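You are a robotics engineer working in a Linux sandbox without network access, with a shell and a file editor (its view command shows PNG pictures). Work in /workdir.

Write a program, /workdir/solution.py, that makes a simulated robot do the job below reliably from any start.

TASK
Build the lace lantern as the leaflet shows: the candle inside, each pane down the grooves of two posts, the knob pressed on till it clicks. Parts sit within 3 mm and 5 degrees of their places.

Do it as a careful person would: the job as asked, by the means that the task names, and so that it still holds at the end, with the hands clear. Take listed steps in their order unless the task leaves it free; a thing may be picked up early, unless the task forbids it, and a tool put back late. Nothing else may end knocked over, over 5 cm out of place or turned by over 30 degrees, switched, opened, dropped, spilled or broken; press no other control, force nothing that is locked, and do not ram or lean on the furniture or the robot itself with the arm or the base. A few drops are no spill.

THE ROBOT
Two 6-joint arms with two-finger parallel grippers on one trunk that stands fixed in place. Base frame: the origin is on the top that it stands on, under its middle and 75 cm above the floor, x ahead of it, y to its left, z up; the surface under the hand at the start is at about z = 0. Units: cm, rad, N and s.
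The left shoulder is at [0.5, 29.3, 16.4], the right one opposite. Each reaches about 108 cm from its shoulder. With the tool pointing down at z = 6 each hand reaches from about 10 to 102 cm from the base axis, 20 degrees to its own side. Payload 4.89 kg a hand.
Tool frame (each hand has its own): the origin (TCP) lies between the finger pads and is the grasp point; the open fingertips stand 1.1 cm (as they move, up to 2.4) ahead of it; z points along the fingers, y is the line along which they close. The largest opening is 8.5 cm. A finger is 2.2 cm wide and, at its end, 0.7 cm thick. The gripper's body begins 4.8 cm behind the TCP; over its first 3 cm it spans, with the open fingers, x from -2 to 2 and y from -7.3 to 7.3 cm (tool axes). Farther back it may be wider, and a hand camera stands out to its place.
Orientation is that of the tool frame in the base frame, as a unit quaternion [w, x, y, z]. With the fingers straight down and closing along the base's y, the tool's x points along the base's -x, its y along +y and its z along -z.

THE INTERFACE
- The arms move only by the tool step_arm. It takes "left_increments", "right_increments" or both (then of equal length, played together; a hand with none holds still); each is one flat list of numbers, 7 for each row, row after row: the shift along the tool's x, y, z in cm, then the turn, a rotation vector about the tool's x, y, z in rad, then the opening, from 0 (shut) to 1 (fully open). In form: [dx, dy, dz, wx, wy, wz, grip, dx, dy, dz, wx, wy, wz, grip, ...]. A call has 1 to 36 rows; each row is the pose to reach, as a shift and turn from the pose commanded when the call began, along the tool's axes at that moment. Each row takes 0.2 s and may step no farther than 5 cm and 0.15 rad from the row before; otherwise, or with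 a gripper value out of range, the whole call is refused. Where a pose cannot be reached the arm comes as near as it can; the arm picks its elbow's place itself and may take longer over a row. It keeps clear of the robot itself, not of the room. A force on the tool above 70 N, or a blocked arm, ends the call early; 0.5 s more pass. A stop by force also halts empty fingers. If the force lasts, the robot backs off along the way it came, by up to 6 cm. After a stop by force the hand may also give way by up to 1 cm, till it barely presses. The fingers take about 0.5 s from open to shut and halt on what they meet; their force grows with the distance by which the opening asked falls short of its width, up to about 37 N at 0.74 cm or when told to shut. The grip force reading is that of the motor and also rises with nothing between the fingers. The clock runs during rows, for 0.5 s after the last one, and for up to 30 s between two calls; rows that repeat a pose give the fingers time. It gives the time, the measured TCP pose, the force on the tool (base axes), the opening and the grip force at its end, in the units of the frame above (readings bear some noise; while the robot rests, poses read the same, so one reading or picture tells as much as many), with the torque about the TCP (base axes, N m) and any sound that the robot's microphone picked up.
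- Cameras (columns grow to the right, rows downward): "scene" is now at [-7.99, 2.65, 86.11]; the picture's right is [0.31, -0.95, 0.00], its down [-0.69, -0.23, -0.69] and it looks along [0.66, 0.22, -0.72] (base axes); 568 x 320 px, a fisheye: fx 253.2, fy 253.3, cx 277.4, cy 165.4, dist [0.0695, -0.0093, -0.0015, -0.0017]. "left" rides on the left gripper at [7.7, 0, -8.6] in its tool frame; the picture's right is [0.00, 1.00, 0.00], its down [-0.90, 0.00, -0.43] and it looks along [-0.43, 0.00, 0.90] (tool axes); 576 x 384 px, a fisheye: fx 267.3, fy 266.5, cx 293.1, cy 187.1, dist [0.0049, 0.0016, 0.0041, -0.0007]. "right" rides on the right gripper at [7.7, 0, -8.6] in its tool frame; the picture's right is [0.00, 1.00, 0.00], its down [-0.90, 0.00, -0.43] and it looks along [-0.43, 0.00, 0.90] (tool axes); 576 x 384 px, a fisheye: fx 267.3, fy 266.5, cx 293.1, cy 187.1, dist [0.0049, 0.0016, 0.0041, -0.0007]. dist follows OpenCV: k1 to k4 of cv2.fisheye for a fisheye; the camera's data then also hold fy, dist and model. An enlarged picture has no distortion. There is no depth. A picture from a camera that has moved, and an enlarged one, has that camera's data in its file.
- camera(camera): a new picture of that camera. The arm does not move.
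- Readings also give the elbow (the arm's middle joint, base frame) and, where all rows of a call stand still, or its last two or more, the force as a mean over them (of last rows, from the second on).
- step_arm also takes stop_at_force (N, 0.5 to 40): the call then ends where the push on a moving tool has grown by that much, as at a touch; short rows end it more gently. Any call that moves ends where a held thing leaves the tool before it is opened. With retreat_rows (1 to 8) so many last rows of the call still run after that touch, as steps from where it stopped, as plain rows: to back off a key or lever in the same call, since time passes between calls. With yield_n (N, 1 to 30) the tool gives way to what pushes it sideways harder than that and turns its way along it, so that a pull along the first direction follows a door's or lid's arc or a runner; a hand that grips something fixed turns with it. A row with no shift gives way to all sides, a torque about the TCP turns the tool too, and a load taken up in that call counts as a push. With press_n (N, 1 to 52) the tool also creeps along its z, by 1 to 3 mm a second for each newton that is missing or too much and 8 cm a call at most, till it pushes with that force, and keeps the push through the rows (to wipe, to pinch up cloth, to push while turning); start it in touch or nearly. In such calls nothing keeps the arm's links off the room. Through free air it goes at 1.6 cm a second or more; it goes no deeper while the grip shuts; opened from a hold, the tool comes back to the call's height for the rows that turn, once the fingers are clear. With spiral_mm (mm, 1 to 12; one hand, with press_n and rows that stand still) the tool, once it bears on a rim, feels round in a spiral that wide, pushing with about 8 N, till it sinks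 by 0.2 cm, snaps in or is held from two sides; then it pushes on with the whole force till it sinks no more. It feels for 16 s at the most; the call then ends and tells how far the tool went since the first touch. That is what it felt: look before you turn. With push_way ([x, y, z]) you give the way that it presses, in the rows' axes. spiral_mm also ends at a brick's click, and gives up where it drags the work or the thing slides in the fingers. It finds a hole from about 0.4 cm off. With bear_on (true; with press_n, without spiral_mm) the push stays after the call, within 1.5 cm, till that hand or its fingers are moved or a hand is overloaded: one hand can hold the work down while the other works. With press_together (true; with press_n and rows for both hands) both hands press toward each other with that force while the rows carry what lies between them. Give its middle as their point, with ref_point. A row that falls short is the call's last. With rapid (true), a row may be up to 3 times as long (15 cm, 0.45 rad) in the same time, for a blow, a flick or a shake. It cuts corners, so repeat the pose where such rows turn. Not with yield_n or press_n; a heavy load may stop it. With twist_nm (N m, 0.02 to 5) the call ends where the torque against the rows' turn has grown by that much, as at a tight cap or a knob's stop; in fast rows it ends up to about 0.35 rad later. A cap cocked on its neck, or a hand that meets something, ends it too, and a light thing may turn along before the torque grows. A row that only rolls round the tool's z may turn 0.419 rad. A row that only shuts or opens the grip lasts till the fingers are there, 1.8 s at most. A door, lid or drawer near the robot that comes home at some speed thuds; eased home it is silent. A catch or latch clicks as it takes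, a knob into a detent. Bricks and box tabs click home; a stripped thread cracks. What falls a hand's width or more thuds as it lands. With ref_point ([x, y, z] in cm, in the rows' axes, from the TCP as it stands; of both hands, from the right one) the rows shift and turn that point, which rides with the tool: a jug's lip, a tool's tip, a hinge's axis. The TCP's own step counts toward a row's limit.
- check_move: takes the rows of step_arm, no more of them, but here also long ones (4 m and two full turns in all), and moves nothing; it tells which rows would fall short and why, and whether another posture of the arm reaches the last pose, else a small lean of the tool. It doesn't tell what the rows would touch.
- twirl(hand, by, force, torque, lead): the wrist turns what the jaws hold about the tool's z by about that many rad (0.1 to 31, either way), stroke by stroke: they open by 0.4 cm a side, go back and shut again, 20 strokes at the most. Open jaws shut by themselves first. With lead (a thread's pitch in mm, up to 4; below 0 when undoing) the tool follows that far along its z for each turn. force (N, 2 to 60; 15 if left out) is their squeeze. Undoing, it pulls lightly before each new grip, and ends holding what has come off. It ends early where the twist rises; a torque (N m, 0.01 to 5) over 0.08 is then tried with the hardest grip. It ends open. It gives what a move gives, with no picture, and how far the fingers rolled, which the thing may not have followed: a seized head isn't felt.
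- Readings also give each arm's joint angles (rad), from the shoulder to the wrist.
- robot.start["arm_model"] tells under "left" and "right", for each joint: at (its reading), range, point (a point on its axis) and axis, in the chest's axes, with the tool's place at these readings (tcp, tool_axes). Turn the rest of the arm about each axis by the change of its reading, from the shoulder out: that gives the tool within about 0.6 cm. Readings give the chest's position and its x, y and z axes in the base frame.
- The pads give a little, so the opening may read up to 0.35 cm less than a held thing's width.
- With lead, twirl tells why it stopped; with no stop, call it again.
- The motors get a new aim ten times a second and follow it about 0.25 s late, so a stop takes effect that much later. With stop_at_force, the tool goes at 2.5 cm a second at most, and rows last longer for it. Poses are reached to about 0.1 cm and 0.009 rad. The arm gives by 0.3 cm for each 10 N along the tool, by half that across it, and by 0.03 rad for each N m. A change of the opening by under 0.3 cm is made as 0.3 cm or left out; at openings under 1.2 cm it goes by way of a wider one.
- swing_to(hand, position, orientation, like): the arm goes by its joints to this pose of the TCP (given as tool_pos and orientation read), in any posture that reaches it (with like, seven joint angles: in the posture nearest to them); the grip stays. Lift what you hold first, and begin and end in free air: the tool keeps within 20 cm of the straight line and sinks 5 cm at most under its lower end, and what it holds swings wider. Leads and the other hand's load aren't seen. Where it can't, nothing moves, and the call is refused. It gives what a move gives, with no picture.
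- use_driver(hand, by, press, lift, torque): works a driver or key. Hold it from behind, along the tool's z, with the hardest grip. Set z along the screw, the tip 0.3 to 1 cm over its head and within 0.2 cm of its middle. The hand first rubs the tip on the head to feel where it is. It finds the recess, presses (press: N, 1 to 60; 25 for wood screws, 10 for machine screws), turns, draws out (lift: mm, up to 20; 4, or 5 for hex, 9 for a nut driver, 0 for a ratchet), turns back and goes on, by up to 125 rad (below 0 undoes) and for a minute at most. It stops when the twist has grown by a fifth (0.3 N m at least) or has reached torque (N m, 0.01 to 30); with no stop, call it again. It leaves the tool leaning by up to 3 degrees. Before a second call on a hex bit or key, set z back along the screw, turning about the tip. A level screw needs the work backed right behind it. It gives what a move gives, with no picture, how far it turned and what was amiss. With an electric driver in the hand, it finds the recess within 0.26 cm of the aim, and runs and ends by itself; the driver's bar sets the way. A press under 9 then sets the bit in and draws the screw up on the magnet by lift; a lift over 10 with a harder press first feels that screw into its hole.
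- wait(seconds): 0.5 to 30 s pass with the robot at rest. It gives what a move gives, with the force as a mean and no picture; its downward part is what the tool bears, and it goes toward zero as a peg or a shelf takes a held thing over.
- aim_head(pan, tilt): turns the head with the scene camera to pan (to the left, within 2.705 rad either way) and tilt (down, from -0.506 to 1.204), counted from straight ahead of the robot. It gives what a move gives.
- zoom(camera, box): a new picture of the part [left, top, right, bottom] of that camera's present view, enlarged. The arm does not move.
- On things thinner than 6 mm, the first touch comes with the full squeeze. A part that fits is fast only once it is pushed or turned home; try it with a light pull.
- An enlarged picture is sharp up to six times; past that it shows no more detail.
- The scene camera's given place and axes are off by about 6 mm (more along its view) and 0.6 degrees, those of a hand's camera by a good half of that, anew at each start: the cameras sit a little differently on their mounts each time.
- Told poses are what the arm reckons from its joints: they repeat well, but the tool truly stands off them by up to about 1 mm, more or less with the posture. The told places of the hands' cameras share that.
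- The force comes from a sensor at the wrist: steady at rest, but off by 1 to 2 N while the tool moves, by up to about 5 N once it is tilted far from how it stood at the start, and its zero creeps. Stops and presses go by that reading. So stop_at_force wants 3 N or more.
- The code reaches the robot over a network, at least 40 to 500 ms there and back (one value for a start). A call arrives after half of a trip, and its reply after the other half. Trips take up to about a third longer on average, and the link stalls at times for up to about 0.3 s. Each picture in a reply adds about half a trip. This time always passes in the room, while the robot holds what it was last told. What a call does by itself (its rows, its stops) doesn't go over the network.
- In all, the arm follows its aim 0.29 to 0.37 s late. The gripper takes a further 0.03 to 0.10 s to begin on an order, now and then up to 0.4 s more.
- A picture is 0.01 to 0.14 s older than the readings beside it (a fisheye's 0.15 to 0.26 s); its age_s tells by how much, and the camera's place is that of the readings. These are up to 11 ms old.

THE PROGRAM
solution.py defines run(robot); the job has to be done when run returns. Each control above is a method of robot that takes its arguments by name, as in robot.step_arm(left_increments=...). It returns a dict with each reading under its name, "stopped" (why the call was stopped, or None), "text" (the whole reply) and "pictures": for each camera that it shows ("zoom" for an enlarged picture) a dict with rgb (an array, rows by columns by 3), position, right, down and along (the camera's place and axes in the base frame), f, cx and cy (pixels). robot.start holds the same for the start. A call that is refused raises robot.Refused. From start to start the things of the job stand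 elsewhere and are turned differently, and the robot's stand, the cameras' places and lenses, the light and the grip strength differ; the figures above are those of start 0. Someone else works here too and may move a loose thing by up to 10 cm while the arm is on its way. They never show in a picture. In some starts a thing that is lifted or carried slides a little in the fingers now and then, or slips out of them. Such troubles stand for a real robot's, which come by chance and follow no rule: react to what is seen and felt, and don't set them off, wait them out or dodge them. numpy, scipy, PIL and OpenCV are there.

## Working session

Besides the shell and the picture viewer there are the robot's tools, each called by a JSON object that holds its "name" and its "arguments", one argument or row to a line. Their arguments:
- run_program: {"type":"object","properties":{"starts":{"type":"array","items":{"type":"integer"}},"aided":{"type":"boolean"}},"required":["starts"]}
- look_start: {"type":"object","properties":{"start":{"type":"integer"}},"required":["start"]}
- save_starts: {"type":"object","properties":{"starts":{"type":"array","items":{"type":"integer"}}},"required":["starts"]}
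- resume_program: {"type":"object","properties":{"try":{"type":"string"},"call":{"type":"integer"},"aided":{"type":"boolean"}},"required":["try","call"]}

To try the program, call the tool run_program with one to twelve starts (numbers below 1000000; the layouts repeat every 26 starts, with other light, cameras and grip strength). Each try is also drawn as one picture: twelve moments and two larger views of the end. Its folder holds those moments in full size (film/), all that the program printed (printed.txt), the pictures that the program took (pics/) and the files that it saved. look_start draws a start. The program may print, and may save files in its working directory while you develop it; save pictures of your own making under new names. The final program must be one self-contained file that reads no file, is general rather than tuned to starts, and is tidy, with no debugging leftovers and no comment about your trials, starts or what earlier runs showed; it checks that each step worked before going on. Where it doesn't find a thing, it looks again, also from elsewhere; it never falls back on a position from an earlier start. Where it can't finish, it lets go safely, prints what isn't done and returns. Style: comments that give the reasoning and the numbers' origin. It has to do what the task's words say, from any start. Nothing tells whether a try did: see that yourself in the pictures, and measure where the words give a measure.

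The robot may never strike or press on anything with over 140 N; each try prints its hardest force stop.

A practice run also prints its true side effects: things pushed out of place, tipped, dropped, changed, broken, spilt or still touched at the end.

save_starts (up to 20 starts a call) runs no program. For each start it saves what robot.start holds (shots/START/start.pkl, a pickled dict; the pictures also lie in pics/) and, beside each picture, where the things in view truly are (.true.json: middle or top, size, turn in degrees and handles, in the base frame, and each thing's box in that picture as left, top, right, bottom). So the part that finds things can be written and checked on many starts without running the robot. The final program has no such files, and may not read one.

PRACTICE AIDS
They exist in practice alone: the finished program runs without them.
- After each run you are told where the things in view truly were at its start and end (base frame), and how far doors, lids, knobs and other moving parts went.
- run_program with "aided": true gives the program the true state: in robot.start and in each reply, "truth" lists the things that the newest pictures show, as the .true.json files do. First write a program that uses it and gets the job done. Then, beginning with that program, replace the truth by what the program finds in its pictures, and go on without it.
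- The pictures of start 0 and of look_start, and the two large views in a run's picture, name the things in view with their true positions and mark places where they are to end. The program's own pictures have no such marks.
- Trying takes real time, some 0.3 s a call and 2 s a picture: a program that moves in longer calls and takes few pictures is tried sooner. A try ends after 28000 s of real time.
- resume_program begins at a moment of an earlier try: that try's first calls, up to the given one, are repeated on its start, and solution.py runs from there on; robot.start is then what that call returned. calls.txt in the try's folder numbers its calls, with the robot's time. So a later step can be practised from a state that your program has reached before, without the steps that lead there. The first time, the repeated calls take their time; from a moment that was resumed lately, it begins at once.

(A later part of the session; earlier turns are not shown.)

View /workdir/runs/036_start118/film.png

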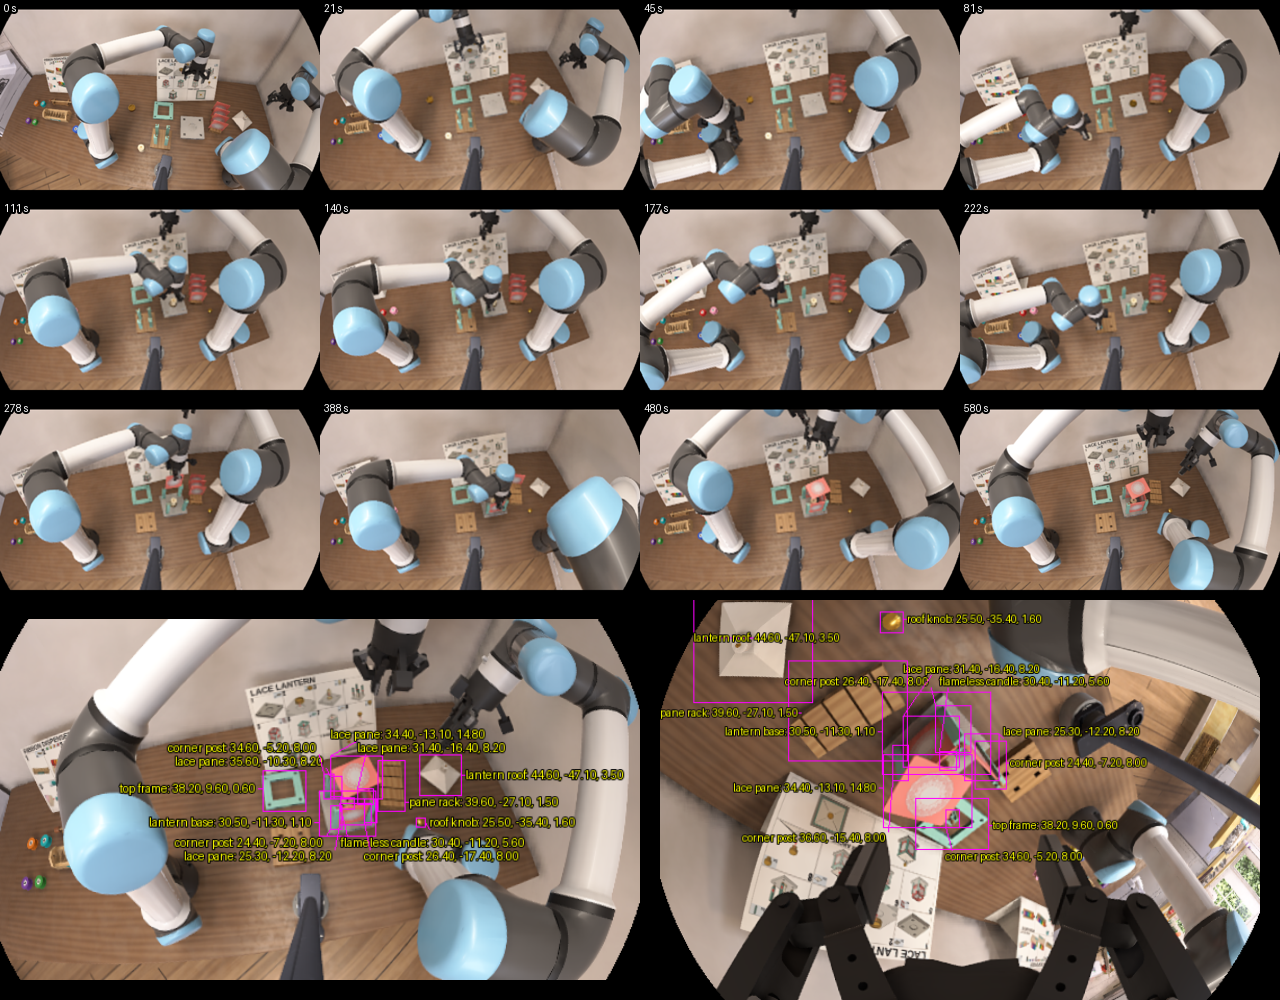

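```bash
cd /workdir/dev; wc -l p*.py; cat build.sh; cat p0_head.py p1_geom.py p2_view.py
```

```text
     1 p0_head.py
    67 p1_geom.py
   278 p2_view.py
   257 p3_parts.py
   242 p4_reach.py
   434 p5_find.py
   231 p6_arm.py
   318 p7_room.py
   387 p8_job.py
   252 p8_plan.py
   135 p9_debug.py
  2602 total
#!/bin/bash
cd /workdir/dev
cat p0_head.py p1_geom.py p2_view.py p3_parts.py p4_reach.py p5_find.py p6_arm.py p7_room.py p8_plan.py p8_job.py > /workdir/solution.py
if [ "$1" != final ]; then cat p9_debug.py >> /workdir/solution.py; fi
python3 -c "import ast;ast.parse(open('/workdir/solution.py').read())"; wc -l /workdir/solution.py
"""Builds the lace lantern."""
import contextlib
import copy
import itertools

import cv2
import numpy as np
from numpy.linalg import inv as inverse
from scipy.spatial.transform import Rotation

# --------------------------------------------------------------------------
# Poses: 4 x 4 matrices, in cm
# --------------------------------------------------------------------------

UP = np.array([0.0, 0.0, 1.0])
QUARTER = np.pi / 2


def pose(position=(0, 0, 0), turn=(0, 0, 0)):
    """The pose at a position, turned by a rotation vector."""
    T = np.eye(4)
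    angle = np.linalg.norm(turn)
    if angle > 0:
        T[:3, :3] = cv2.Rodrigues(np.asarray(turn, float))[0]
    T[:3, 3] = position
    return T


def level(x, y, z, yaw=0.0):
    return pose((x, y, z), (0, 0, yaw))


def carry(T, points):
    return np.asarray(points, float) @ T[:3, :3].T + T[:3, 3]


def shifted(T, shift):
    result = T.copy()
    result[:3, 3] += shift
    return result


def turn_of(T):
    return Rotation.from_matrix(T[:3, :3]).as_rotvec()


def yaw_of(T):
    return np.arctan2(T[1, 0], T[0, 0])


def tilt_of(T):
    return np.arccos(np.clip(T[2, 2], -1, 1))


def wrap(angle, period=2 * np.pi):
    return (angle + period / 2) % period - period / 2


def unit(vectors):
    vectors = np.asarray(vectors, float)
    return vectors / np.maximum(np.linalg.norm(vectors, axis=-1, keepdims=True), 1e-12)


def fingers_down(position, yaw, lean=0.0):
    """Tool pose with the fingers down; its camera is on the side opposite to the heading `yaw`.

    A positive lean turns the fingers, about their closing line, toward the camera's side."""
    return level(*position, yaw) @ pose(turn=(0, np.pi + lean, 0))


# --------------------------------------------------------------------------
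# Pictures
# --------------------------------------------------------------------------

class View:
    """A picture with its camera. `told` is the camera's pose as the robot gives it."""

    def __init__(self, picture, mount=np.eye(4)):
        self.rgb = np.asarray(picture["rgb"])
        self.told = np.eye(4)
        axes = np.column_stack([picture["right"], picture["down"], picture["along"]])
        left, _, right = np.linalg.svd(axes)
        self.told[:3, :3], self.told[:3, 3] = left @ right, picture["position"]
        self.focal = np.array([picture["f"], picture.get("fy", picture["f"])], float)
        self.centre = np.array([picture["cx"], picture["cy"]], float)
        self.fisheye = np.asarray(picture["dist"]) if picture.get("model") == "fisheye" else None
        self.size = np.array(self.rgb.shape[1::-1])
        self.smooth = cv2.GaussianBlur(self.rgb.astype(np.float32), (0, 0), 0.8)
        self.screens, self.table = [], None
        self.remount(mount)

    def remount(self, mount):
        self.camera = self.told @ mount
        self.eye = self.camera[:3, 3]

    def project(self, points):
        local = (np.asarray(points, float) - self.eye) @ self.camera[:3, :3]
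        if self.fisheye is None:
            scale = 1 / np.maximum(local[..., 2], 1e-3)
        else:
            radius = np.maximum(np.hypot(local[..., 0], local[..., 1]), 1e-9)
            angle = np.minimum(np.arctan2(radius, local[..., 2]), 1.45)
            scale = self.bent(angle) / radius
        return local[..., :2] * scale[..., None] * self.focal + self.centre

    def bent(self, angle):
        k, square = self.fisheye, angle * angle
        return angle * (1 + square * (k[0] + square * (k[1] + square * (k[2] + square * k[3]))))

    def rays(self, pixels):
        flat = (np.asarray(pixels, float) - self.centre) / self.focal
        if self.fisheye is not None:
            radius = np.maximum(np.linalg.norm(flat, axis=-1), 1e-9)
            angles = np.linspace(0, 1.45, 300)
            flat = flat * (np.tan(np.interp(radius, self.bent(angles), angles)) / radius)[..., None]
        return unit(np.concatenate([flat, np.ones_like(flat[..., :1])], -1) @ self.camera[:3, :3].T)

    def on_plane(self, pixels, height):
        rays = self.rays(pixels)
        return self.eye + rays * ((height - self.eye[2]) / np.minimum(rays[..., 2], -1e-3))[..., None]

    def holds(self, pixels, border=2):
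        return np.all((pixels >= border) & (pixels <= self.size - 1 - border), axis=-1)

    def pixels_per_cm(self, point):
        return self.focal[0] / np.linalg.norm(point - self.eye)

    def shows(self, points, screens=(), grow=0.03):
        """Which points lie in the picture with neither the robot nor one of `screens` before them."""
        shown = self.holds(self.project(points), 3)
        if self.fisheye is not None:
            shown &= unit(points - self.eye) @ self.camera[:3, 2] > 0.55      # the lens's circle ends at 1 rad
        for screen in [*self.screens, *screens]:
            shown[shown] = ~screen.hides(points[shown], self.eye, grow)
        return shown

    def overlooks(self, points, screens):
        """Which points show, and from more than 37 degrees above; a flatter view gives distances poorly."""
        return self.shows(points, screens) & (unit(self.eye - points)[:, 2] > 0.6)

    def tints(self):
        """Log ratios of red and of blue to green, and the log of green. They are counted from the
        table top's ratios, which cancels the camera's cast."""
        red, green, blue = np.moveaxis(np.log(self.smooth + 4), 2, 0)
        return red - green - self.table[0], blue - green - self.table[1], green

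    def colour(self, name):
        """Where the picture has a colour class."""
        warm, cold, green = self.tints()
        return {"wood": (np.abs(warm) < 0.1) & (np.abs(cold) < 0.12) & (green > np.log(35)),
                "pale": (warm < -0.11) & (warm > -0.38) & (cold > -0.05) & (green > np.log(95)),
                "mint": (warm < -0.37) & (green > np.log(50)) & (cold < 0.32),
                "gold": (cold < -0.22) & (warm < 0.25) & (green > np.log(35)),
                "red": (warm + cold > 0.12) & (warm > -0.08) & (green > np.log(30))}[name]


def sample(image, pixels):
    """Bilinear samples of an image at an array of pixels of any shape."""
    flat = np.asarray(pixels, np.float32).reshape(-1, 2)
    padded = np.zeros((-(-max(len(flat), 1) // 1024) * 1024, 2), np.float32)
    padded[:len(flat)] = flat
    values = cv2.remap(image, padded.reshape(-1, 1024, 2), None, cv2.INTER_LINEAR,
                       borderMode=cv2.BORDER_REPLICATE)
    return values.reshape((-1,) + image.shape[2:])[:len(flat)].reshape(pixels.shape[:-1] + image.shape[2:])


# --------------------------------------------------------------------------
# Shapes: the edges a part shows and the solids that hide things behind them
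# --------------------------------------------------------------------------

class Solid:
    """A convex solid, normals . x <= offsets."""

    def __init__(self, normals, offsets):
        self.normals, self.offsets = np.asarray(normals, float), np.asarray(offsets, float)

    @staticmethod
    def box(low, high):
        return Solid(np.vstack([np.eye(3), -np.eye(3)]), np.r_[high, -np.asarray(low, float)])

    @staticmethod
    def taper(sides, radius0, z0, radius1, z1):
        """A frustum about z; the radii reach to the middles of its sides."""
        angles = 2 * np.pi * np.arange(sides) / sides
        slope = (radius1 - radius0) / (z1 - z0)
        normals = np.c_[np.cos(angles), np.sin(angles), np.full(sides, -slope)] / np.hypot(1, slope)
        offsets = np.full(sides, (radius0 - slope * z0) / np.hypot(1, slope))
        return Solid(np.vstack([normals, UP, -UP]), np.r_[offsets, z1, -z0])

    def moved(self, T):
        normals = self.normals @ T[:3, :3].T
        return Solid(normals, self.offsets + normals @ T[:3, 3])

    def hides(self, points, eye, grow=0.0):
        """Whether the lines from the points to the eye pass through the solid."""
        room = self.offsets + grow - points @ self.normals.T
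        rate = (eye - points) @ self.normals.T
        when = room / np.where(np.abs(rate) < 1e-9, 1e-9, rate)
        enter = np.where(rate < 0, when, 0).max(-1)
        leave = np.where(rate >= 0, when, 1).min(-1)
        return np.maximum(enter, 0) < np.minimum(leave, 1)


class Balls:
    """Spheres that hide things, for the robot's own links."""

    def __init__(self, middles, radii):
        self.middles, self.radii = middles, radii

    def hides(self, points, eye, grow=0.0):
        sight, middles = points - eye, self.middles - eye
        length = np.linalg.norm(sight, axis=1, keepdims=True)
        along = np.clip(sight / length @ middles.T, 0, None)
        nearest = np.minimum(along, length)
        gap = np.sum(middles ** 2, 1) - along ** 2 + (along - nearest) ** 2
        return np.any(gap < (self.radii + grow) ** 2, axis=1)


class Shape:
    def __init__(self):
        self.points, self.tangents = np.zeros((0, 3)), np.zeros((0, 3))
        self.barrels, self.solids = [], []

    def line(self, start, end, step):
        """An edge, sampled away from its ends, where other edges disturb the picture."""
        start, end = np.asarray(start, float), np.asarray(end, float)
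        count = max(2, int(round(np.linalg.norm(end - start) / step)))
        share = (np.arange(count) + 1) / (count + 1)
        self.add(start + share[:, None] * (end - start), np.tile(unit(end - start), (count, 1)))

    def loop(self, corners, step):
        for start, end in zip(corners, np.roll(corners, -1, axis=0)):
            self.line(start, end, step)

    def ring(self, radius, z, count, x=0.0, y=0.0):
        angles = 2 * np.pi * np.arange(count) / count
        cos, sin = np.cos(angles), np.sin(angles)
        self.add(np.c_[x + radius * cos, y + radius * sin, np.full(count, z)], np.c_[-sin, cos, 0 * cos])

    def barrel(self, radius0, z0, radius1, z1, count):
        """A round wall about z: its outline depends on where it is seen from."""
        self.barrels.append((radius0, z0, radius1, z1, count))
        self.solids.append(Solid.taper(20, radius0 * 0.985, z0, radius1 * 0.985, z1))

    def add(self, points, tangents):
        self.points = np.vstack([self.points, points])
        self.tangents = np.vstack([self.tangents, tangents])

    def edges(self, eye):
        """Edge points and directions that the shape itself leaves in view of an eye in its frame."""
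        points, tangents = [self.points], [self.tangents]
        for radius0, z0, radius1, z1, count in self.barrels:
            at_eye = radius0 + (radius1 - radius0) * (eye[2] - z0) / (z1 - z0)
            distance = np.hypot(eye[0], eye[1])
            if abs(at_eye) < distance:
                share = (np.arange(count) + 1) / (count + 1)
                for side in (-1, 1):
                    angle = np.arctan2(eye[1], eye[0]) + side * np.arccos(at_eye / distance)
                    way = np.array([np.cos(angle), np.sin(angle), 0])
                    start, end = radius0 * way + z0 * UP, radius1 * way + z1 * UP
                    points.append(start + share[:, None] * (end - start))
                    tangents.append(np.tile(unit(end - start), (count, 1)))
        points, tangents = np.vstack(points), np.vstack(tangents)
        hidden = np.zeros(len(points), bool)
        for solid in self.solids:
            hidden |= solid.hides(points, eye, -0.01)
        return points[~hidden], tangents[~hidden]


def square(half, z, x=0.0, y=0.0):
    return np.array([[x + half, y + half, z], [x - half, y + half, z],
                     [x - half, y - half, z], [x + half, y - half, z]])


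# --------------------------------------------------------------------------
# Fitting a shape's edges to pictures
# --------------------------------------------------------------------------

def outline(view, shape, T, screens):
    """A shape's edge points in view, their pixels, the edges' directions there, and the share in view."""
    points, tangents = shape.edges(carry(inverse(T), view.eye))
    world = carry(T, points)
    pixels = view.project(world)
    along = view.project(carry(T, points + 0.01 * tangents)) - pixels
    shown = view.shows(world, screens)
    # Edges seen nearly end on have no direction in the picture.
    keep = shown & (np.linalg.norm(along, axis=1) > 0.001 * view.pixels_per_cm(T[:3, 3]))
    return points[keep], pixels[keep], unit(along[keep]), shown.mean()


class Match:
    """For each edge point of a shape in view, the picture's edges across it within `reach` px."""

    def __init__(self, view, shape, T, reach, screens=()):
        self.view = view
        self.points, self.pixels, along, self.share = outline(view, shape, T, screens)
        self.normals = np.c_[-along[:, 1], along[:, 0]]
        steps = np.arange(-np.ceil(reach) - 2, np.ceil(reach) + 2.1, 1.0)
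        across = self.pixels[:, None] + steps[:, None] * self.normals[:, None]
        profile = sum(sample(view.smooth, across + slide * along[:, None]) for slide in (-1.5, 0, 1.5)) / 3
        slope = np.linalg.norm(profile[:, 2:] - profile[:, :-2], axis=2) / 2
        before, middle, after = slope[:, :-2], slope[:, 1:-1], slope[:, 2:]
        peak = (middle >= before) & (middle > after) & (middle > FAINTEST_EDGE)
        self.offsets = steps[2:-2] + 0.5 * (before - after) / np.minimum(before - 2 * middle + after, -1e-6) * peak
        self.strength = np.where(peak, middle / (middle + CLEAR_EDGE), 0)

    def shift(self, T):
        """How far, across the edges, the points have moved in the picture at another pose."""
        return np.sum((self.view.project(carry(T, self.points)) - self.pixels) * self.normals, axis=1)

    def misfit(self, T, spread):
        """Distance to each point's likeliest edge, and the weight that this pairing deserves."""
        gaps = self.shift(T)[:, None] - self.offsets
        likely = self.strength / (1 + (gaps / spread) ** 2) ** 2
        best = np.arange(len(gaps)), likely.argmax(axis=1)
        return gaps[best], likely[best]


FAINTEST_EDGE = 2.0     # grey levels per px; grain and wood pattern mostly stay below this
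CLEAR_EDGE = 6.0        # an edge this steep gets half of the full weight


def settle(matches, place, start, slack, spread, rounds=6):
    """Gauss-Newton on the numbers x, with a prior of width `slack` about 0.

    place(x) gives the shape's pose for every match. Returns x and its covariance."""
    x, slack = np.array(start, float), np.asarray(slack, float)
    free = np.flatnonzero(slack > 0)
    for _ in range(rounds):
        poses = place(x)
        pairs = [m.misfit(T, spread) for m, T in zip(matches, poses)]
        gaps, weights = (np.concatenate(column) for column in zip(*pairs))
        here = np.concatenate([m.shift(T) for m, T in zip(matches, poses)])
        columns = []
        for index in free:
            nudged = x.copy()
            nudged[index] += 1e-4
            columns.append((np.concatenate([m.shift(T) for m, T in zip(matches, place(nudged))]) - here) / 1e-4)
        J = np.column_stack(columns)
        weights = weights / spread ** 2
        information = J.T @ (J * weights[:, None]) + np.diag(slack[free] ** -2.0)
        x[free] -= np.linalg.solve(information, J.T @ (weights * gaps) + x[free] / slack[free] ** 2)
    place(x)
    doubt = np.zeros(len(x))
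    doubt[free] = np.sqrt(np.diag(np.linalg.inv(information)))
    return x, doubt
```

```bash
cd /workdir/dev; cat p3_parts.py p4_reach.py
```

```text
# --------------------------------------------------------------------------
# The kit. Sizes are in cm, measured in enlarged pictures of the parts. Each
# part's frame has its origin in the middle of its underside, with z up.
# --------------------------------------------------------------------------

PITCH = 5.2             # sockets, panes and frame holes lie this far from the lantern's axis
BASE_TOP = 2.2
POST_TOP = 14.2         # over the table, with the post in its socket


def circle(radius, z, count=12):
    angles = 2 * np.pi * (np.arange(count) + 0.5) / count
    return np.c_[radius * np.cos(angles), radius * np.sin(angles), np.full(count, z)]


def base_shape():
    shape = Shape()
    shape.loop(square(7.5, BASE_TOP), 0.5)
    for x, y, _ in square(PITCH, 0):
        shape.loop(square(0.615, BASE_TOP - 0.11, x, y), 0.4)       # throat, under the chamfer
    shape.solids.append(Solid.box([-7.5, -7.5, 0], [7.5, 7.5, BASE_TOP - 0.12]))
    return shape


def cup_shape():
    shape = Shape()
    shape.ring(2.4, 1.7, 48)
    shape.ring(2.1, 1.7, 16)
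    shape.ring(2.4, 0.0, 24)
    shape.barrel(2.4, 0.0, 2.4, 1.7, 3)
    return shape


def candle_shape():
    shape = Shape()
    shape.ring(1.9, 4.4, 40)
    shape.ring(1.9, 0.0, 24)
    shape.barrel(1.9, 0.0, 1.9, 4.4, 8)
    shape.barrel(0.45, 5.1, 0.08, 6.4, 3)                           # the flame
    return shape


def post_shape():
    """The grooves face +x and +y: 0.4 wide, 0.5 deep, flaring to 0.77 at the top."""
    shape = Shape()
    half, mouth, floor, foot, top = 0.9, 0.385, 0.4, 1.5, 13.5
    outline = [(-half, -half), (half, -half), (half, -mouth), (floor, -mouth), (floor, mouth), (half, mouth),
               (half, half), (mouth, half), (mouth, floor), (-mouth, floor), (-mouth, half), (-half, half)]
    shape.loop(np.array([(x, y, top) for x, y in outline]), 0.2)
    shape.loop(square(half, foot), 0.4)
    for corner in square(half, foot):
        shape.line(corner, corner + (top - foot) * UP, 1.0)
    for side in (-0.2, 0.2):
        shape.line((half, side, foot), (half, side, top - 0.7), 1.5)
        shape.line((side, half, foot), (side, half, top - 0.7), 1.5)
    shape.solids += [Solid.box([-half, -half, foot], [half, half, top]), Solid.taper(8, 0.37, top, 0.25, 14.6)]
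    return shape


def pane_shape():
    shape = Shape()
    half, thick, top, bevel = 4.75, 0.15, 11.95, 0.35
    for y in (-thick, thick):
        shape.line((bevel - half, y, top), (half - bevel, y, top), 0.45)
        for x in (-half, half):
            shape.line((x, y, bevel), (x, y, top - bevel), 1.0)
    for side in (-1, 1):
        for x, z in ((half - bevel, top), (half, top - bevel), (half, bevel)):
            shape.line((side * x, -thick, z), (side * x, thick, z), 0.1)
    shape.solids += [Solid.box([-half, -thick, bevel], [half, thick, top - bevel]),
                     Solid.box([bevel - half, -thick, 0], [half - bevel, thick, top])]
    return shape


def frame_shape():
    shape = Shape()
    shape.loop(square(6.5, 1.2), 0.6)
    shape.loop(square(3.9, 1.2), 0.6)
    shape.loop(square(6.5, 0.0), 1.5)
    for quarter in range(4):
        turned = level(0, 0, 0, quarter * QUARTER)
        shape.ring(0.62, 1.2, 6, *carry(turned, (PITCH, PITCH, 0))[:2])
        shape.solids.append(Solid.box([3.9, -6.5, 0], [6.5, 6.5, 1.2]).moved(turned))
    return shape


def roof_shape():
    """A plug 0.9 tall under the eaves fits the frame's window; the collar carries the knob's pin."""
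    shape = Shape()
    shape.loop(square(6.0, 1.3), 0.5)
    shape.loop(square(6.0, 0.9), 1.5)
    shape.loop(square(3.82, 0.9), 1.0)
    shape.loop(square(3.62, 0.0), 1.0)
    for eave, ridge in zip(square(6.0, 1.3), square(1.6, 4.1)):
        shape.line(eave, ridge, 1.2)
    shape.ring(1.3, 6.0, 20)
    shape.barrel(1.3, 4.1, 1.3, 6.0, 3)
    shape.barrel(0.3, 6.0, 0.3, 6.8, 2)
    shape.solids += [Solid.taper(4, 3.62, 0.0, 3.82, 0.9), Solid.taper(4, 6.0, 0.9, 6.0, 1.3),
                     Solid.taper(4, 6.0, 1.3, 1.6, 4.1)]
    return shape


def knob_shape():
    shape = Shape()
    shape.ring(1.38, 2.6, 36)
    shape.ring(1.38, 1.4, 36)
    shape.ring(0.8, 0.0, 12)
    shape.barrel(1.38, 1.4, 1.38, 2.6, 4)
    shape.barrel(1.38, 2.6, 0.53, 3.13, 2)
    shape.barrel(0.8, 0.0, 0.8, 1.4, 3)
    return shape


def board_shape():
    shape = Shape()
    shape.loop(square(6.0, 2.2), 1.0)
    for x, y, _ in square(3.0, 0):
        shape.loop(square(0.615, 2.09, x, y), 0.4)
    shape.solids.append(Solid.box([-6, -6, 0], [6, 6, 2.08]))
    return shape


RACK_SLOTS = (-6.75, -2.25, 2.25, 6.75)


def rack_shape():
    shape = Shape()
    shape.loop(square(1, 3.0) * (4, 9, 1), 1.0)
    for y, side in itertools.product(RACK_SLOTS, (-0.2, 0.2)):
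        shape.line((-4, y + side, 3), (4, y + side, 3), 1.6)
    shape.solids.append(Solid.box([-4, -9, 0], [4, 9, 3]))
    return shape


def pads_shape():
    """The finger pads as the hand's camera sees them at the full opening, in the tool frame."""
    shape = Shape()
    half, rubber, tip, root = 4.26, 0.16, 1.04, -2.71
    for side in (-1, 1):
        shape.line((1.097, side * (half + rubber), tip - 0.5), (1.097, side * (half + rubber), root), 0.15)
        shape.line((-1.097, side * half, tip - 0.5), (-1.097, side * half, root), 0.15)
        shape.line((-0.7, side * half, tip), (0.7, side * half, tip), 0.1)
        shape.line((1.097, side * (half + rubber), root), (1.097, side * (half + 0.67), root), 0.06)
        shape.line((-1.097, side * half, root), (-1.097, side * (half + 0.25), root), 0.06)
    return shape


LEAFLET_FACE = pose((0, -9.8, 0.5), (np.radians(60), 0, 0))         # an A3 sheet leaning back on a stand


def leaflet_shape():
    shape = Shape()
    shape.loop(carry(LEAFLET_FACE, [(-21, 0, 0), (21, 0, 0), (21, 30, 0), (-21, 30, 0)]), 1.2)
    shape.solids.append(Solid.box([-21, 0, -0.3], [21, 30, 0]).moved(LEAFLET_FACE))
    return shape


def block(low, high, T=np.eye(4)):
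    """A box for clearance checks: its middle's pose and its half sizes."""
    low, high = np.asarray(low, float), np.asarray(high, float)
    return T @ pose((low + high) / 2), (high - low) / 2


def column(half, z0, z1):
    return block((-half, -half, z0), (half, half, z1))


class Kind:
    """What is known of one kind of thing.

    colour: its colour class; period: the yaw after which it looks the same (0 if round);
    skin: points on it that show that colour; halo: points just off it, which don't;
    blocks: boxes around it; holds: the kind and the poses of the parts that stand in it."""

    def __init__(self, name, shape, colour, period, skin, halo, blocks, holds=(None, ())):
        self.name, self.shape, self.colour, self.period = name, shape, colour, period
        self.skin, self.halo = np.reshape(skin, (-1, 3)), np.reshape(halo, (-1, 3))
        self.blocks, self.holds = blocks, holds
        # Points at most 2.5 cm apart that fill its boxes.
        self.points = np.vstack([carry(T, list(itertools.product(*(np.linspace(-h, h, 2 + int(h / 1.25)) for h in half))))
                                 for T, half in blocks])
        self.height = self.points[:, 2].max()


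class Piece:
    """One thing on the table. While it stands in a `holder` (the board, the rack or the lantern's base),
    `place` is its proper pose in that holder's frame."""

    def __init__(self, kind, T):
        self.kind, self.T = kind, T
        self.holder = self.place = None
        self.astray = False         # it has left the fingers or its place, and T no longer holds

    def seat(self, holder, place):
        self.holder, self.place, self.T = holder, place, holder.T @ place

    def built_in(self):
        return self.holder is not None and self.holder.kind is BASE

    def stands(self):
        """Whether it stands upright on the table, rather than lying as it fell."""
        return tilt_of(self.T) < 0.06 and self.T[2, 3] < 0.7

    def lies_at(self, T):
        """Whether it is within the job's 3 mm and 5 degrees of a pose; a round part may be turned about its axis."""
        off = inverse(T) @ self.T
        turn = np.linalg.norm(turn_of(off)) if self.kind.period else tilt_of(off)
        return np.linalg.norm(self.middle() - carry(T, self.kind.height / 2 * UP)) < 0.3 and turn < np.radians(5)

    def middle(self):
        return carry(self.T, self.kind.height / 2 * UP)

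    def solids(self):
        return [solid.moved(self.T) for solid in self.kind.shape.solids]

    def blocks(self):
        return [(self.T @ T, half) for T, half in self.kind.blocks]

    def points(self):
        return carry(self.T, self.kind.points)


BASE = Kind("base", base_shape(), "pale", QUARTER,
            np.vstack([circle(4.0, 2.2, 8), square(6.7, 2.2), circle(6.7, 2.2, 12)]),
            np.vstack([circle(11.5, 2.2), square(9, 2.2)]), [column(7.5, 0, 2.2)])
CUP = Kind("cup", cup_shape(), "gold", 0, np.vstack([circle(2.1, 1.7), circle(1, 1, 4)]), circle(3.9, 1.0),
           [column(2.4, 0, 1.7)])
CANDLE = Kind("candle", candle_shape(), "pale", 0, np.vstack([circle(1.4, 4.4, 8), circle(1.2, 2, 6)]),
              circle(3.8, 2.5), [column(1.9, 0, 4.4), column(0.5, 4.4, 6.4)])
POST = Kind("post", post_shape(), "mint", QUARTER, [(0, 0, z) for z in (4, 6.5, 9, 11.5)], [],
            [column(0.9, 1.5, 13.5), column(0.6, 0, 14.65)])
PANE = Kind("pane", pane_shape(), "red", np.pi,
            [(x, 0, z) for x in (-4.2, 0, 4.2) for z in (10.6, 11.5)] + [(-4.2, 0, 6), (4.2, 0, 6)], [],
            [block((-4.75, -0.15, 0), (4.75, 0.15, 11.95))])
FRAME = Kind("frame", frame_shape(), "mint", QUARTER,
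             [carry(level(0, 0, 0, k * QUARTER), [(5.2, y, 1.2) for y in (-3.6, -1.2, 1.2, 3.6)]) for k in range(4)],
             np.vstack([circle(2.5, 1.2, 6), circle(10, 1.2, 8)]),
             [block((3.9, -6.5, 0), (6.5, 6.5, 1.2), level(0, 0, 0, k * QUARTER)) for k in range(4)])
ROOF = Kind("roof", roof_shape(), "pale", QUARTER,
            np.vstack([circle(3.0, 3.0, 6), circle(5.2, 1.7, 8), square(5.2, 1.7)]),
            np.vstack([circle(9.5, 1.3), square(7.2, 1.3)]),
            [column(6.0, 0, 2.0), column(4.9, 0, 3.0), column(3.3, 0, 3.6), column(2.4, 0, 4.1),
             column(1.3, 0, 6.0), column(0.3, 0, 7.0)])
KNOB = Kind("knob", knob_shape(), "gold", 0, np.vstack([circle(1.0, 2.2, 8), circle(0.4, 2.8, 3)]), circle(2.8, 1.8),
            [column(0.8, 0, 1.4), column(1.4, 1.4, 3.13)])
BOARD = Kind("post board", board_shape(), "mint", QUARTER, [], [(0, 0, 7), *circle(7.5, 7, 8)],
             [column(6, 0, 2.2)], (POST, [level(x, y, 0.7) for x, y, _ in square(3, 0)]))
RACK = Kind("pane rack", rack_shape(), "red", np.pi, [], square(1, 11.5) * (6.5, 8, 1),
            [block((-4, -9, 0), (4, 9, 3))], (PANE, [level(0, y, 0.6) for y in RACK_SLOTS]))
PADS = Kind("finger pads", pads_shape(), None, 0, [], [], [block((-1.1, -5, -2.7), (1.1, 5, 1.1))])
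LEAFLET = Kind("leaflet", leaflet_shape(), "pale", 2 * np.pi,
               carry(LEAFLET_FACE, [(x, y, 0) for x in (-19, -9, 0, 9, 19) for y in (2, 10, 26)]),
               [(x, -13, 0) for x in (-18, -9, 0, 9, 18)] + [(-24, -8, 0), (24, -8, 0)],
               [block((-21.5, 0, -4), (21.5, 30.5, 0.7), LEAFLET_FACE), block((-21.5, 2, 0), (21.5, 10, 22))])


# --------------------------------------------------------------------------
# Reach and clearance. The controller doesn't keep the arms off the room, so
# every move is first tried on this model. Lengths follow the robot's arm_model.
# --------------------------------------------------------------------------

UPPER_ARM, FOREARM, WRIST, HAND = 42.5, 39.2, 10.0, 24.2
SHOULDER_IN, ELBOW_IN, WRIST_IN = 13.8, 0.7, 13.4       # sideways offsets, toward the trunk
SHOULDER_SWEEP = 21.8                                   # the shoulder's cap circles this far out
# The joints' ranges less a reserve, and short of the stretched elbow and the folded wrist.
JOINT_LOW = np.array([-2.9, -1.0, 0.3, -1.1, 0.35, -2.95])
JOINT_HIGH = np.array([2.9, 1.9, 2.75, 4.7, 2.79, 2.95])
LEVERS = np.array([25, 20, 15, 8, 8, 4])                # checks per rad of each joint: one every 2 to 3 cm
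LINK_RADII = np.array([6.0, 5.5, 6.0, 4.3, 4.3, 4.3, 4.3])
LINK_SPHERES = (4, 8, 4, 9, 4, 3, 5)
FULL_OPENING = 8.52
LINK_MARGIN = 1.2       # covers the links' estimated thickness and a first sighting's error
SELF_MARGIN = 3.2       # as much as check_move wants between the open hand and its own arm
TRAVEL_MARGIN = 2.0     # the hand lags its aim at speed and cuts corners by about 1 cm


def fingertip(width):
    """How far the tips stand ahead of the TCP: they swing on links 5.7 cm long."""
    return 2.4 - 5.7 * (1 - np.sqrt(1 - (width / 11.4 - 0.1) ** 2))


def hand_spheres(*widths):
    """Rows of x, y, z, radius in the tool frame: the camera, then pads and finger links at these openings."""
    spheres = [(7.7, 0, -10.0, 2.8), (4.5, 0, -12.0, 2.8)]
    for width, side in itertools.product(widths, (-1, 1)):
        tip, half = fingertip(width), width / 2
        spheres += [(x, side * (half + radius), tip - back, radius)
                    for x in (-0.65, 0.65) for back, radius in ((0.45, 0.45), (1.7, 0.5), (3.0, 0.65))]
        spheres += [(0, side * (half + 1.6), tip - 5.2, 1.7), (0, side * (4.2 + 0.15 * width), -7.0, 2.1)]
    return np.array(spheres)


class Boxes:
    """Obstacles: boxes, each with a pose, half sizes and a rounding radius."""

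    def __init__(self, blocks):
        self.axes = np.hstack([b[0][:3, :3] for b in blocks]).astype(np.float32)
        self.middles = np.concatenate([b[0][:3, 3] @ b[0][:3, :3] for b in blocks]).astype(np.float32)
        self.halves = np.concatenate([b[1] for b in blocks]).astype(np.float32)
        self.roundings = np.array([b[2] if len(b) > 2 else 0 for b in blocks], np.float32)

    def distances(self, points):
        outside = np.abs(points.reshape(-1, 3).astype(np.float32) @ self.axes - self.middles) - self.halves
        outside = np.maximum(outside, 0) ** 2
        distances = np.sqrt(outside[:, 0::3] + outside[:, 1::3] + outside[:, 2::3]) - self.roundings
        return distances.reshape(points.shape[:-1] + (-1,))


def rod(start, end, radius):
    along = unit(end - start)
    across = unit(np.cross(along, np.eye(3)[np.abs(along).argmin()]))
    T = pose((start + end) / 2)
    T[:3, :3] = np.column_stack([across, np.cross(along, across), along])
    return T, np.array([0, 0, np.linalg.norm(end - start) / 2]), radius


def between(T0, T1, count):
    """Poses on the straight way from one pose to another, both included."""
    turn, shift = turn_of(inverse(T0) @ T1), T1[:3, 3] - T0[:3, 3]
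    return np.array([shifted(T0 @ pose(turn=share * turn), share * shift) for share in np.linspace(0, 1, count)])


class Linkage:
    """One arm's six joints, in the posture that it starts in: elbow up, hand below the wrist."""

    def __init__(self, side, root):
        self.side, self.root = side, np.asarray(root, float)
        self.feet = [rod(at * (1, 1, 0), at + UP, 7.0) for at in (self.root, self.root * (1, -1, 1))]     # of both arms

    def plane(self, heading):
        cos, sin = np.cos(heading), np.sin(heading)
        return np.stack([cos, sin, 0 * cos], -1), self.side * np.stack([-sin, cos, 0 * cos], -1)

    def joints(self, poses, least=0.0):
        """Joint rows for tool poses, or None if one is out of reach or has less leeway than `least`."""
        poses = np.reshape(poses, (-1, 4, 4))
        x, z = poses[:, :3, 0], poses[:, :3, 2]
        wrist = poses[:, :3, 3] - HAND * z - self.root
        radius = np.hypot(wrist[:, 0], wrist[:, 1])
        if radius.min() < WRIST_IN:
            return None
        heading = np.arctan2(wrist[:, 1], wrist[:, 0]) - self.side * np.arcsin(WRIST_IN / radius)
        ahead, inward = self.plane(heading)
        link = unit(self.side * np.cross(z, inward))
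        out, up = np.sum((wrist - WRIST * link) * ahead, 1), wrist[:, 2] - WRIST * link[:, 2]
        elbow = np.arccos(np.clip((out ** 2 + up ** 2 - UPPER_ARM ** 2 - FOREARM ** 2) / (2 * UPPER_ARM * FOREARM), -1, 1))
        lean = np.arctan2(out, up) - np.arctan2(FOREARM * np.sin(elbow), UPPER_ARM + FOREARM * np.cos(elbow))
        dip = np.arctan2(-link[:, 2], np.sum(link * ahead, 1))
        roll = self.side * np.arctan2(np.sum(np.cross(x, link) * z, 1), -np.sum(link * x, 1))
        q = np.column_stack([wrap(self.side * heading), lean, elbow, lean + elbow - dip,
                             np.arccos(np.clip(np.sum(z * inward, 1), -1, 1)), roll])
        return q if self.leeway(q) > least and np.abs(np.diff(q, axis=0)).max(initial=0) < 1.5 else None

    @staticmethod
    def leeway(q):
        """About how many rad joint rows keep within their ranges, and the wrist 10 cm ahead of the shoulder's
        axis: over that axis, the controller may flip the arm into another posture."""
        _, lean, elbow, pitch = np.reshape(q, (-1, 6)).T[:4]
        ahead = UPPER_ARM * np.sin(lean) + FOREARM * np.sin(lean + elbow) + WRIST * np.cos(lean + elbow - pitch)
        return min(np.min(q - JOINT_LOW), np.min(JOINT_HIGH - q), (ahead.min() - 10) / UPPER_ARM)

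    def retreat(self, q, T):
        """Joint rows on the straight way from a posture to a pose, or None. They may use up a little of the reserve."""
        (here,), _ = self.chain(q)
        count = 2 + int(np.linalg.norm((T - here)[:3, 3]) / 2)
        return self.joints(between(here, T, count), min(self.leeway(q), 0) - 0.05)

    def chain(self, q):
        """Tool poses for joint rows, and the two ends of each link."""
        turn, lean, elbow, pitch, swivel, roll = np.reshape(q, (-1, 6)).T[:, :, None]
        ahead, inward = self.plane(self.side * turn[:, 0])
        knee = self.root + UPPER_ARM * (np.sin(lean) * ahead + np.cos(lean) * UP)
        cuff = knee + FOREARM * (np.sin(lean + elbow) * ahead + np.cos(lean + elbow) * UP)
        dip = lean + elbow - pitch
        link = np.cos(dip) * ahead - np.sin(dip) * UP
        z = np.cos(swivel) * inward - np.sin(swivel) * (np.sin(dip) * ahead + np.cos(dip) * UP)
        x = -np.cos(roll) * link - self.side * np.sin(roll) * np.cross(z, link)
        wrist = cuff + WRIST_IN * inward + WRIST * link
        poses = np.tile(np.eye(4), (len(z), 1, 1))
        poses[:, :3] = np.stack([x, np.cross(z, x), z, wrist + HAND * z], -1)
        cap = (SHOULDER_SWEEP - LINK_RADII[0]) * inward
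        links = [(self.root + 0 * cap, self.root + cap), (self.root + SHOULDER_IN * inward, knee + SHOULDER_IN * inward),
                 (knee + cap, knee), (knee + ELBOW_IN * inward, cuff + ELBOW_IN * inward),
                 (cuff - inward, cuff + WRIST_IN * inward), (wrist - (WRIST + 2.5) * link, wrist),
                 (wrist - 3 * z, wrist + (HAND - 10) * z)]
        return poses, np.array(links)

    def spheres(self, q, hand):
        """Middles (for each joint row) and radii of the spheres that fill the links and `hand`."""
        poses, links = self.chain(q)
        middles = [start[:, None] + np.linspace(0, 1, count)[:, None] * (end - start)[:, None]
                   for (start, end), count in zip(links, LINK_SPHERES)]
        middles.append(hand[:, :3] @ poses[:, :3, :3].transpose(0, 2, 1) + poses[:, None, :3, 3])
        return np.concatenate(middles, 1), np.r_[np.repeat(LINK_RADII, LINK_SPHERES), hand[:, 3]]

    def blocks(self, q):
        """The arm as an obstacle to its partner, with the extra room that the controller wants between them."""
        (T,), links = self.chain(q)
        hand = block((-2, -7.3, -8), (2, 7.3, 2.4), T), block((0, -2.8, -14), (10.5, 2.8, -7), T)
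        return ([rod(start[0], end[0], radius + LINK_MARGIN) for (start, end), radius in zip(links, LINK_RADII)] +
                [(*box, LINK_MARGIN) for box in hand])


class Clearance:
    """How an arm fits among obstacles, with its hand opened to `widths` and the points `load` in it."""

    def __init__(self, linkage, blocks, widths, margin, load=np.zeros((0, 3))):
        self.linkage, self.boxes, self.feet = linkage, Boxes(blocks), Boxes(linkage.feet)
        real = np.vstack([hand_spheres(*widths), np.c_[load, np.zeros(len(load))]])
        # The controller reckons with wide open fingers, so their spheres follow; they only count against the arm.
        self.hand = np.vstack([real, hand_spheres(FULL_OPENING)[2:]])
        self.bulky = sum(LINK_SPHERES) + 2                          # links and camera, before the fingers
        self.wanted = np.r_[np.full(self.bulky, max(LINK_MARGIN, margin - 0.5)), np.full(len(real) - 2, margin),
                            np.full(len(self.hand) - len(real), -99)]

    def spare(self, q):
        """For each joint row, the room beyond the margin between each sphere and each obstacle."""
        middles, radii = self.linkage.spheres(q, self.hand)
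        room = self.boxes.distances(middles) - (radii + self.wanted)[:, None]
        # From the last link on, the arm can also meet the feet, and itself as far as its forearm.
        inner, outer = sum(LINK_SPHERES[:4]), sum(LINK_SPHERES[:-1])
        own = np.linalg.norm(middles[:, outer:, None] - middles[:, None, :inner], axis=3) - radii[:inner]
        own = np.concatenate([own, self.feet.distances(middles[:, outer:])], 2).min(2) - radii[outer:] - SELF_MARGIN
        return np.dstack([room, np.pad(own, ((0, 0), (outer, 0)), constant_values=99)])

    def rating(self, poses):
        """What it costs to work at these poses, and their joint rows: tight spots and joints near their ends count."""
        q = self.linkage.joints(poses)
        if q is None:
            return np.inf, None
        spare = self.spare(q).min(axis=0)
        room, own = spare[:self.bulky, :-1].min(), spare[:, -1].min()
        # The links' thickness is only estimated, so their margins may be eaten into where nothing else will do.
        if spare[self.bulky:, :-1].min() < 0 or room < -0.6 or own < -0.9:
            return np.inf, None
        strain = np.maximum(0.3 - np.minimum(q - JOINT_LOW, JOINT_HIGH - q).min(0), 0).sum()
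        return max(2 - room, 0) ** 2 + 10 * max(0.5 - own, 0) ** 2 + 6 * strain, q

    def passes(self, rows):
        """Whether joint rows keep the margins, or at least come no closer to anything than the first row."""
        spare = self.spare(rows)
        return np.all(spare >= np.minimum(spare[0], 0) - 0.1)

    def route(self, start, goal, detours=400):
        """Legs of joint rows from one posture to another, or None.

        Where either end is closer to a thing than the margin, the way may be just as close to it."""
        allowed = np.minimum(self.spare(np.array([start, goal])).min(0), 0) - 0.1
        least = min(self.linkage.leeway(start), 0) - 0.05

        def clear(leg):
            return (leg is not None and self.linkage.leeway(leg) > least and
                    all(np.all(self.spare(rows) >= allowed) for rows in (leg[::5], leg)))

        def swing(q0, q1):
            return np.linspace(q0, q1, 2 + int(np.abs(q1 - q0) @ LEVERS))

        def rise(q, height):
            (T,), _ = self.linkage.chain(q)
            climb = height - T[2, 3]
            return q[None] if climb < 0.5 else self.linkage.retreat(q, shifted(T, climb * UP))

        def branch(tree, via):
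            """Joins a posture to a tree, which lists a rise and the stops from there to each of its postures."""
            for first, stops in sorted(tree, key=lambda node: np.abs(node[1][-1] - via) @ LEVERS)[:3]:
                if clear(swing(stops[-1], via)):
                    tree.append((first, [*stops, via]))
                    return tree[-1]
            return None

        def taut(stops):
            """Legs through as few of the stops as will do."""
            far = next((n for n in range(len(stops) - 1, 1, -1) if clear(swing(stops[0], stops[n]))), 1)
            return [swing(stops[0], stops[far])] + (taut(stops[far:]) if far < len(stops) - 1 else [])

        out, back = [], []
        for height in (0, 14, 20, 26, 31, 36, 42, 48):
            first, last = rise(start, height), rise(goal, height)
            if clear(first) and clear(last) and clear(swing(first[-1], last[-1])):
                return [first, swing(first[-1], last[-1]), last[::-1]]
            for tree, leg in ((out, first), (back, last)):
                if clear(leg) and not (tree and len(leg) == 1):
                    tree.append((leg, [leg[-1]]))
        # Else trees grow from both ends, by stops ever farther off the direct way, till they meet.
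        chance = np.random.default_rng(0)
        for attempt in range(detours if out and back else 0):
            first, last = (tree[chance.integers(len(tree))][1][-1] for tree in (out, back))
            wide = min(attempt / 40, 1)
            turn, lean, elbow, roll = chance.uniform((-wide, -0.6, -0.5, -wide), (wide, 0.3, 0.5, wide))
            via = first + chance.uniform(-0.2, 1.2, 6) * (last - first) + (turn, lean, elbow, lean + elbow, 0, roll)
            via = np.clip(via, JOINT_LOW, JOINT_HIGH)
            if 20 < self.linkage.chain(via)[0][0, 2, 3] < 55 and clear(via[None]):
                there, onward = branch(out, via), branch(back, via)
                if there and onward:
                    return [there[0], *taut(there[1] + onward[1][-2::-1]), onward[0][::-1]]
        return None
```

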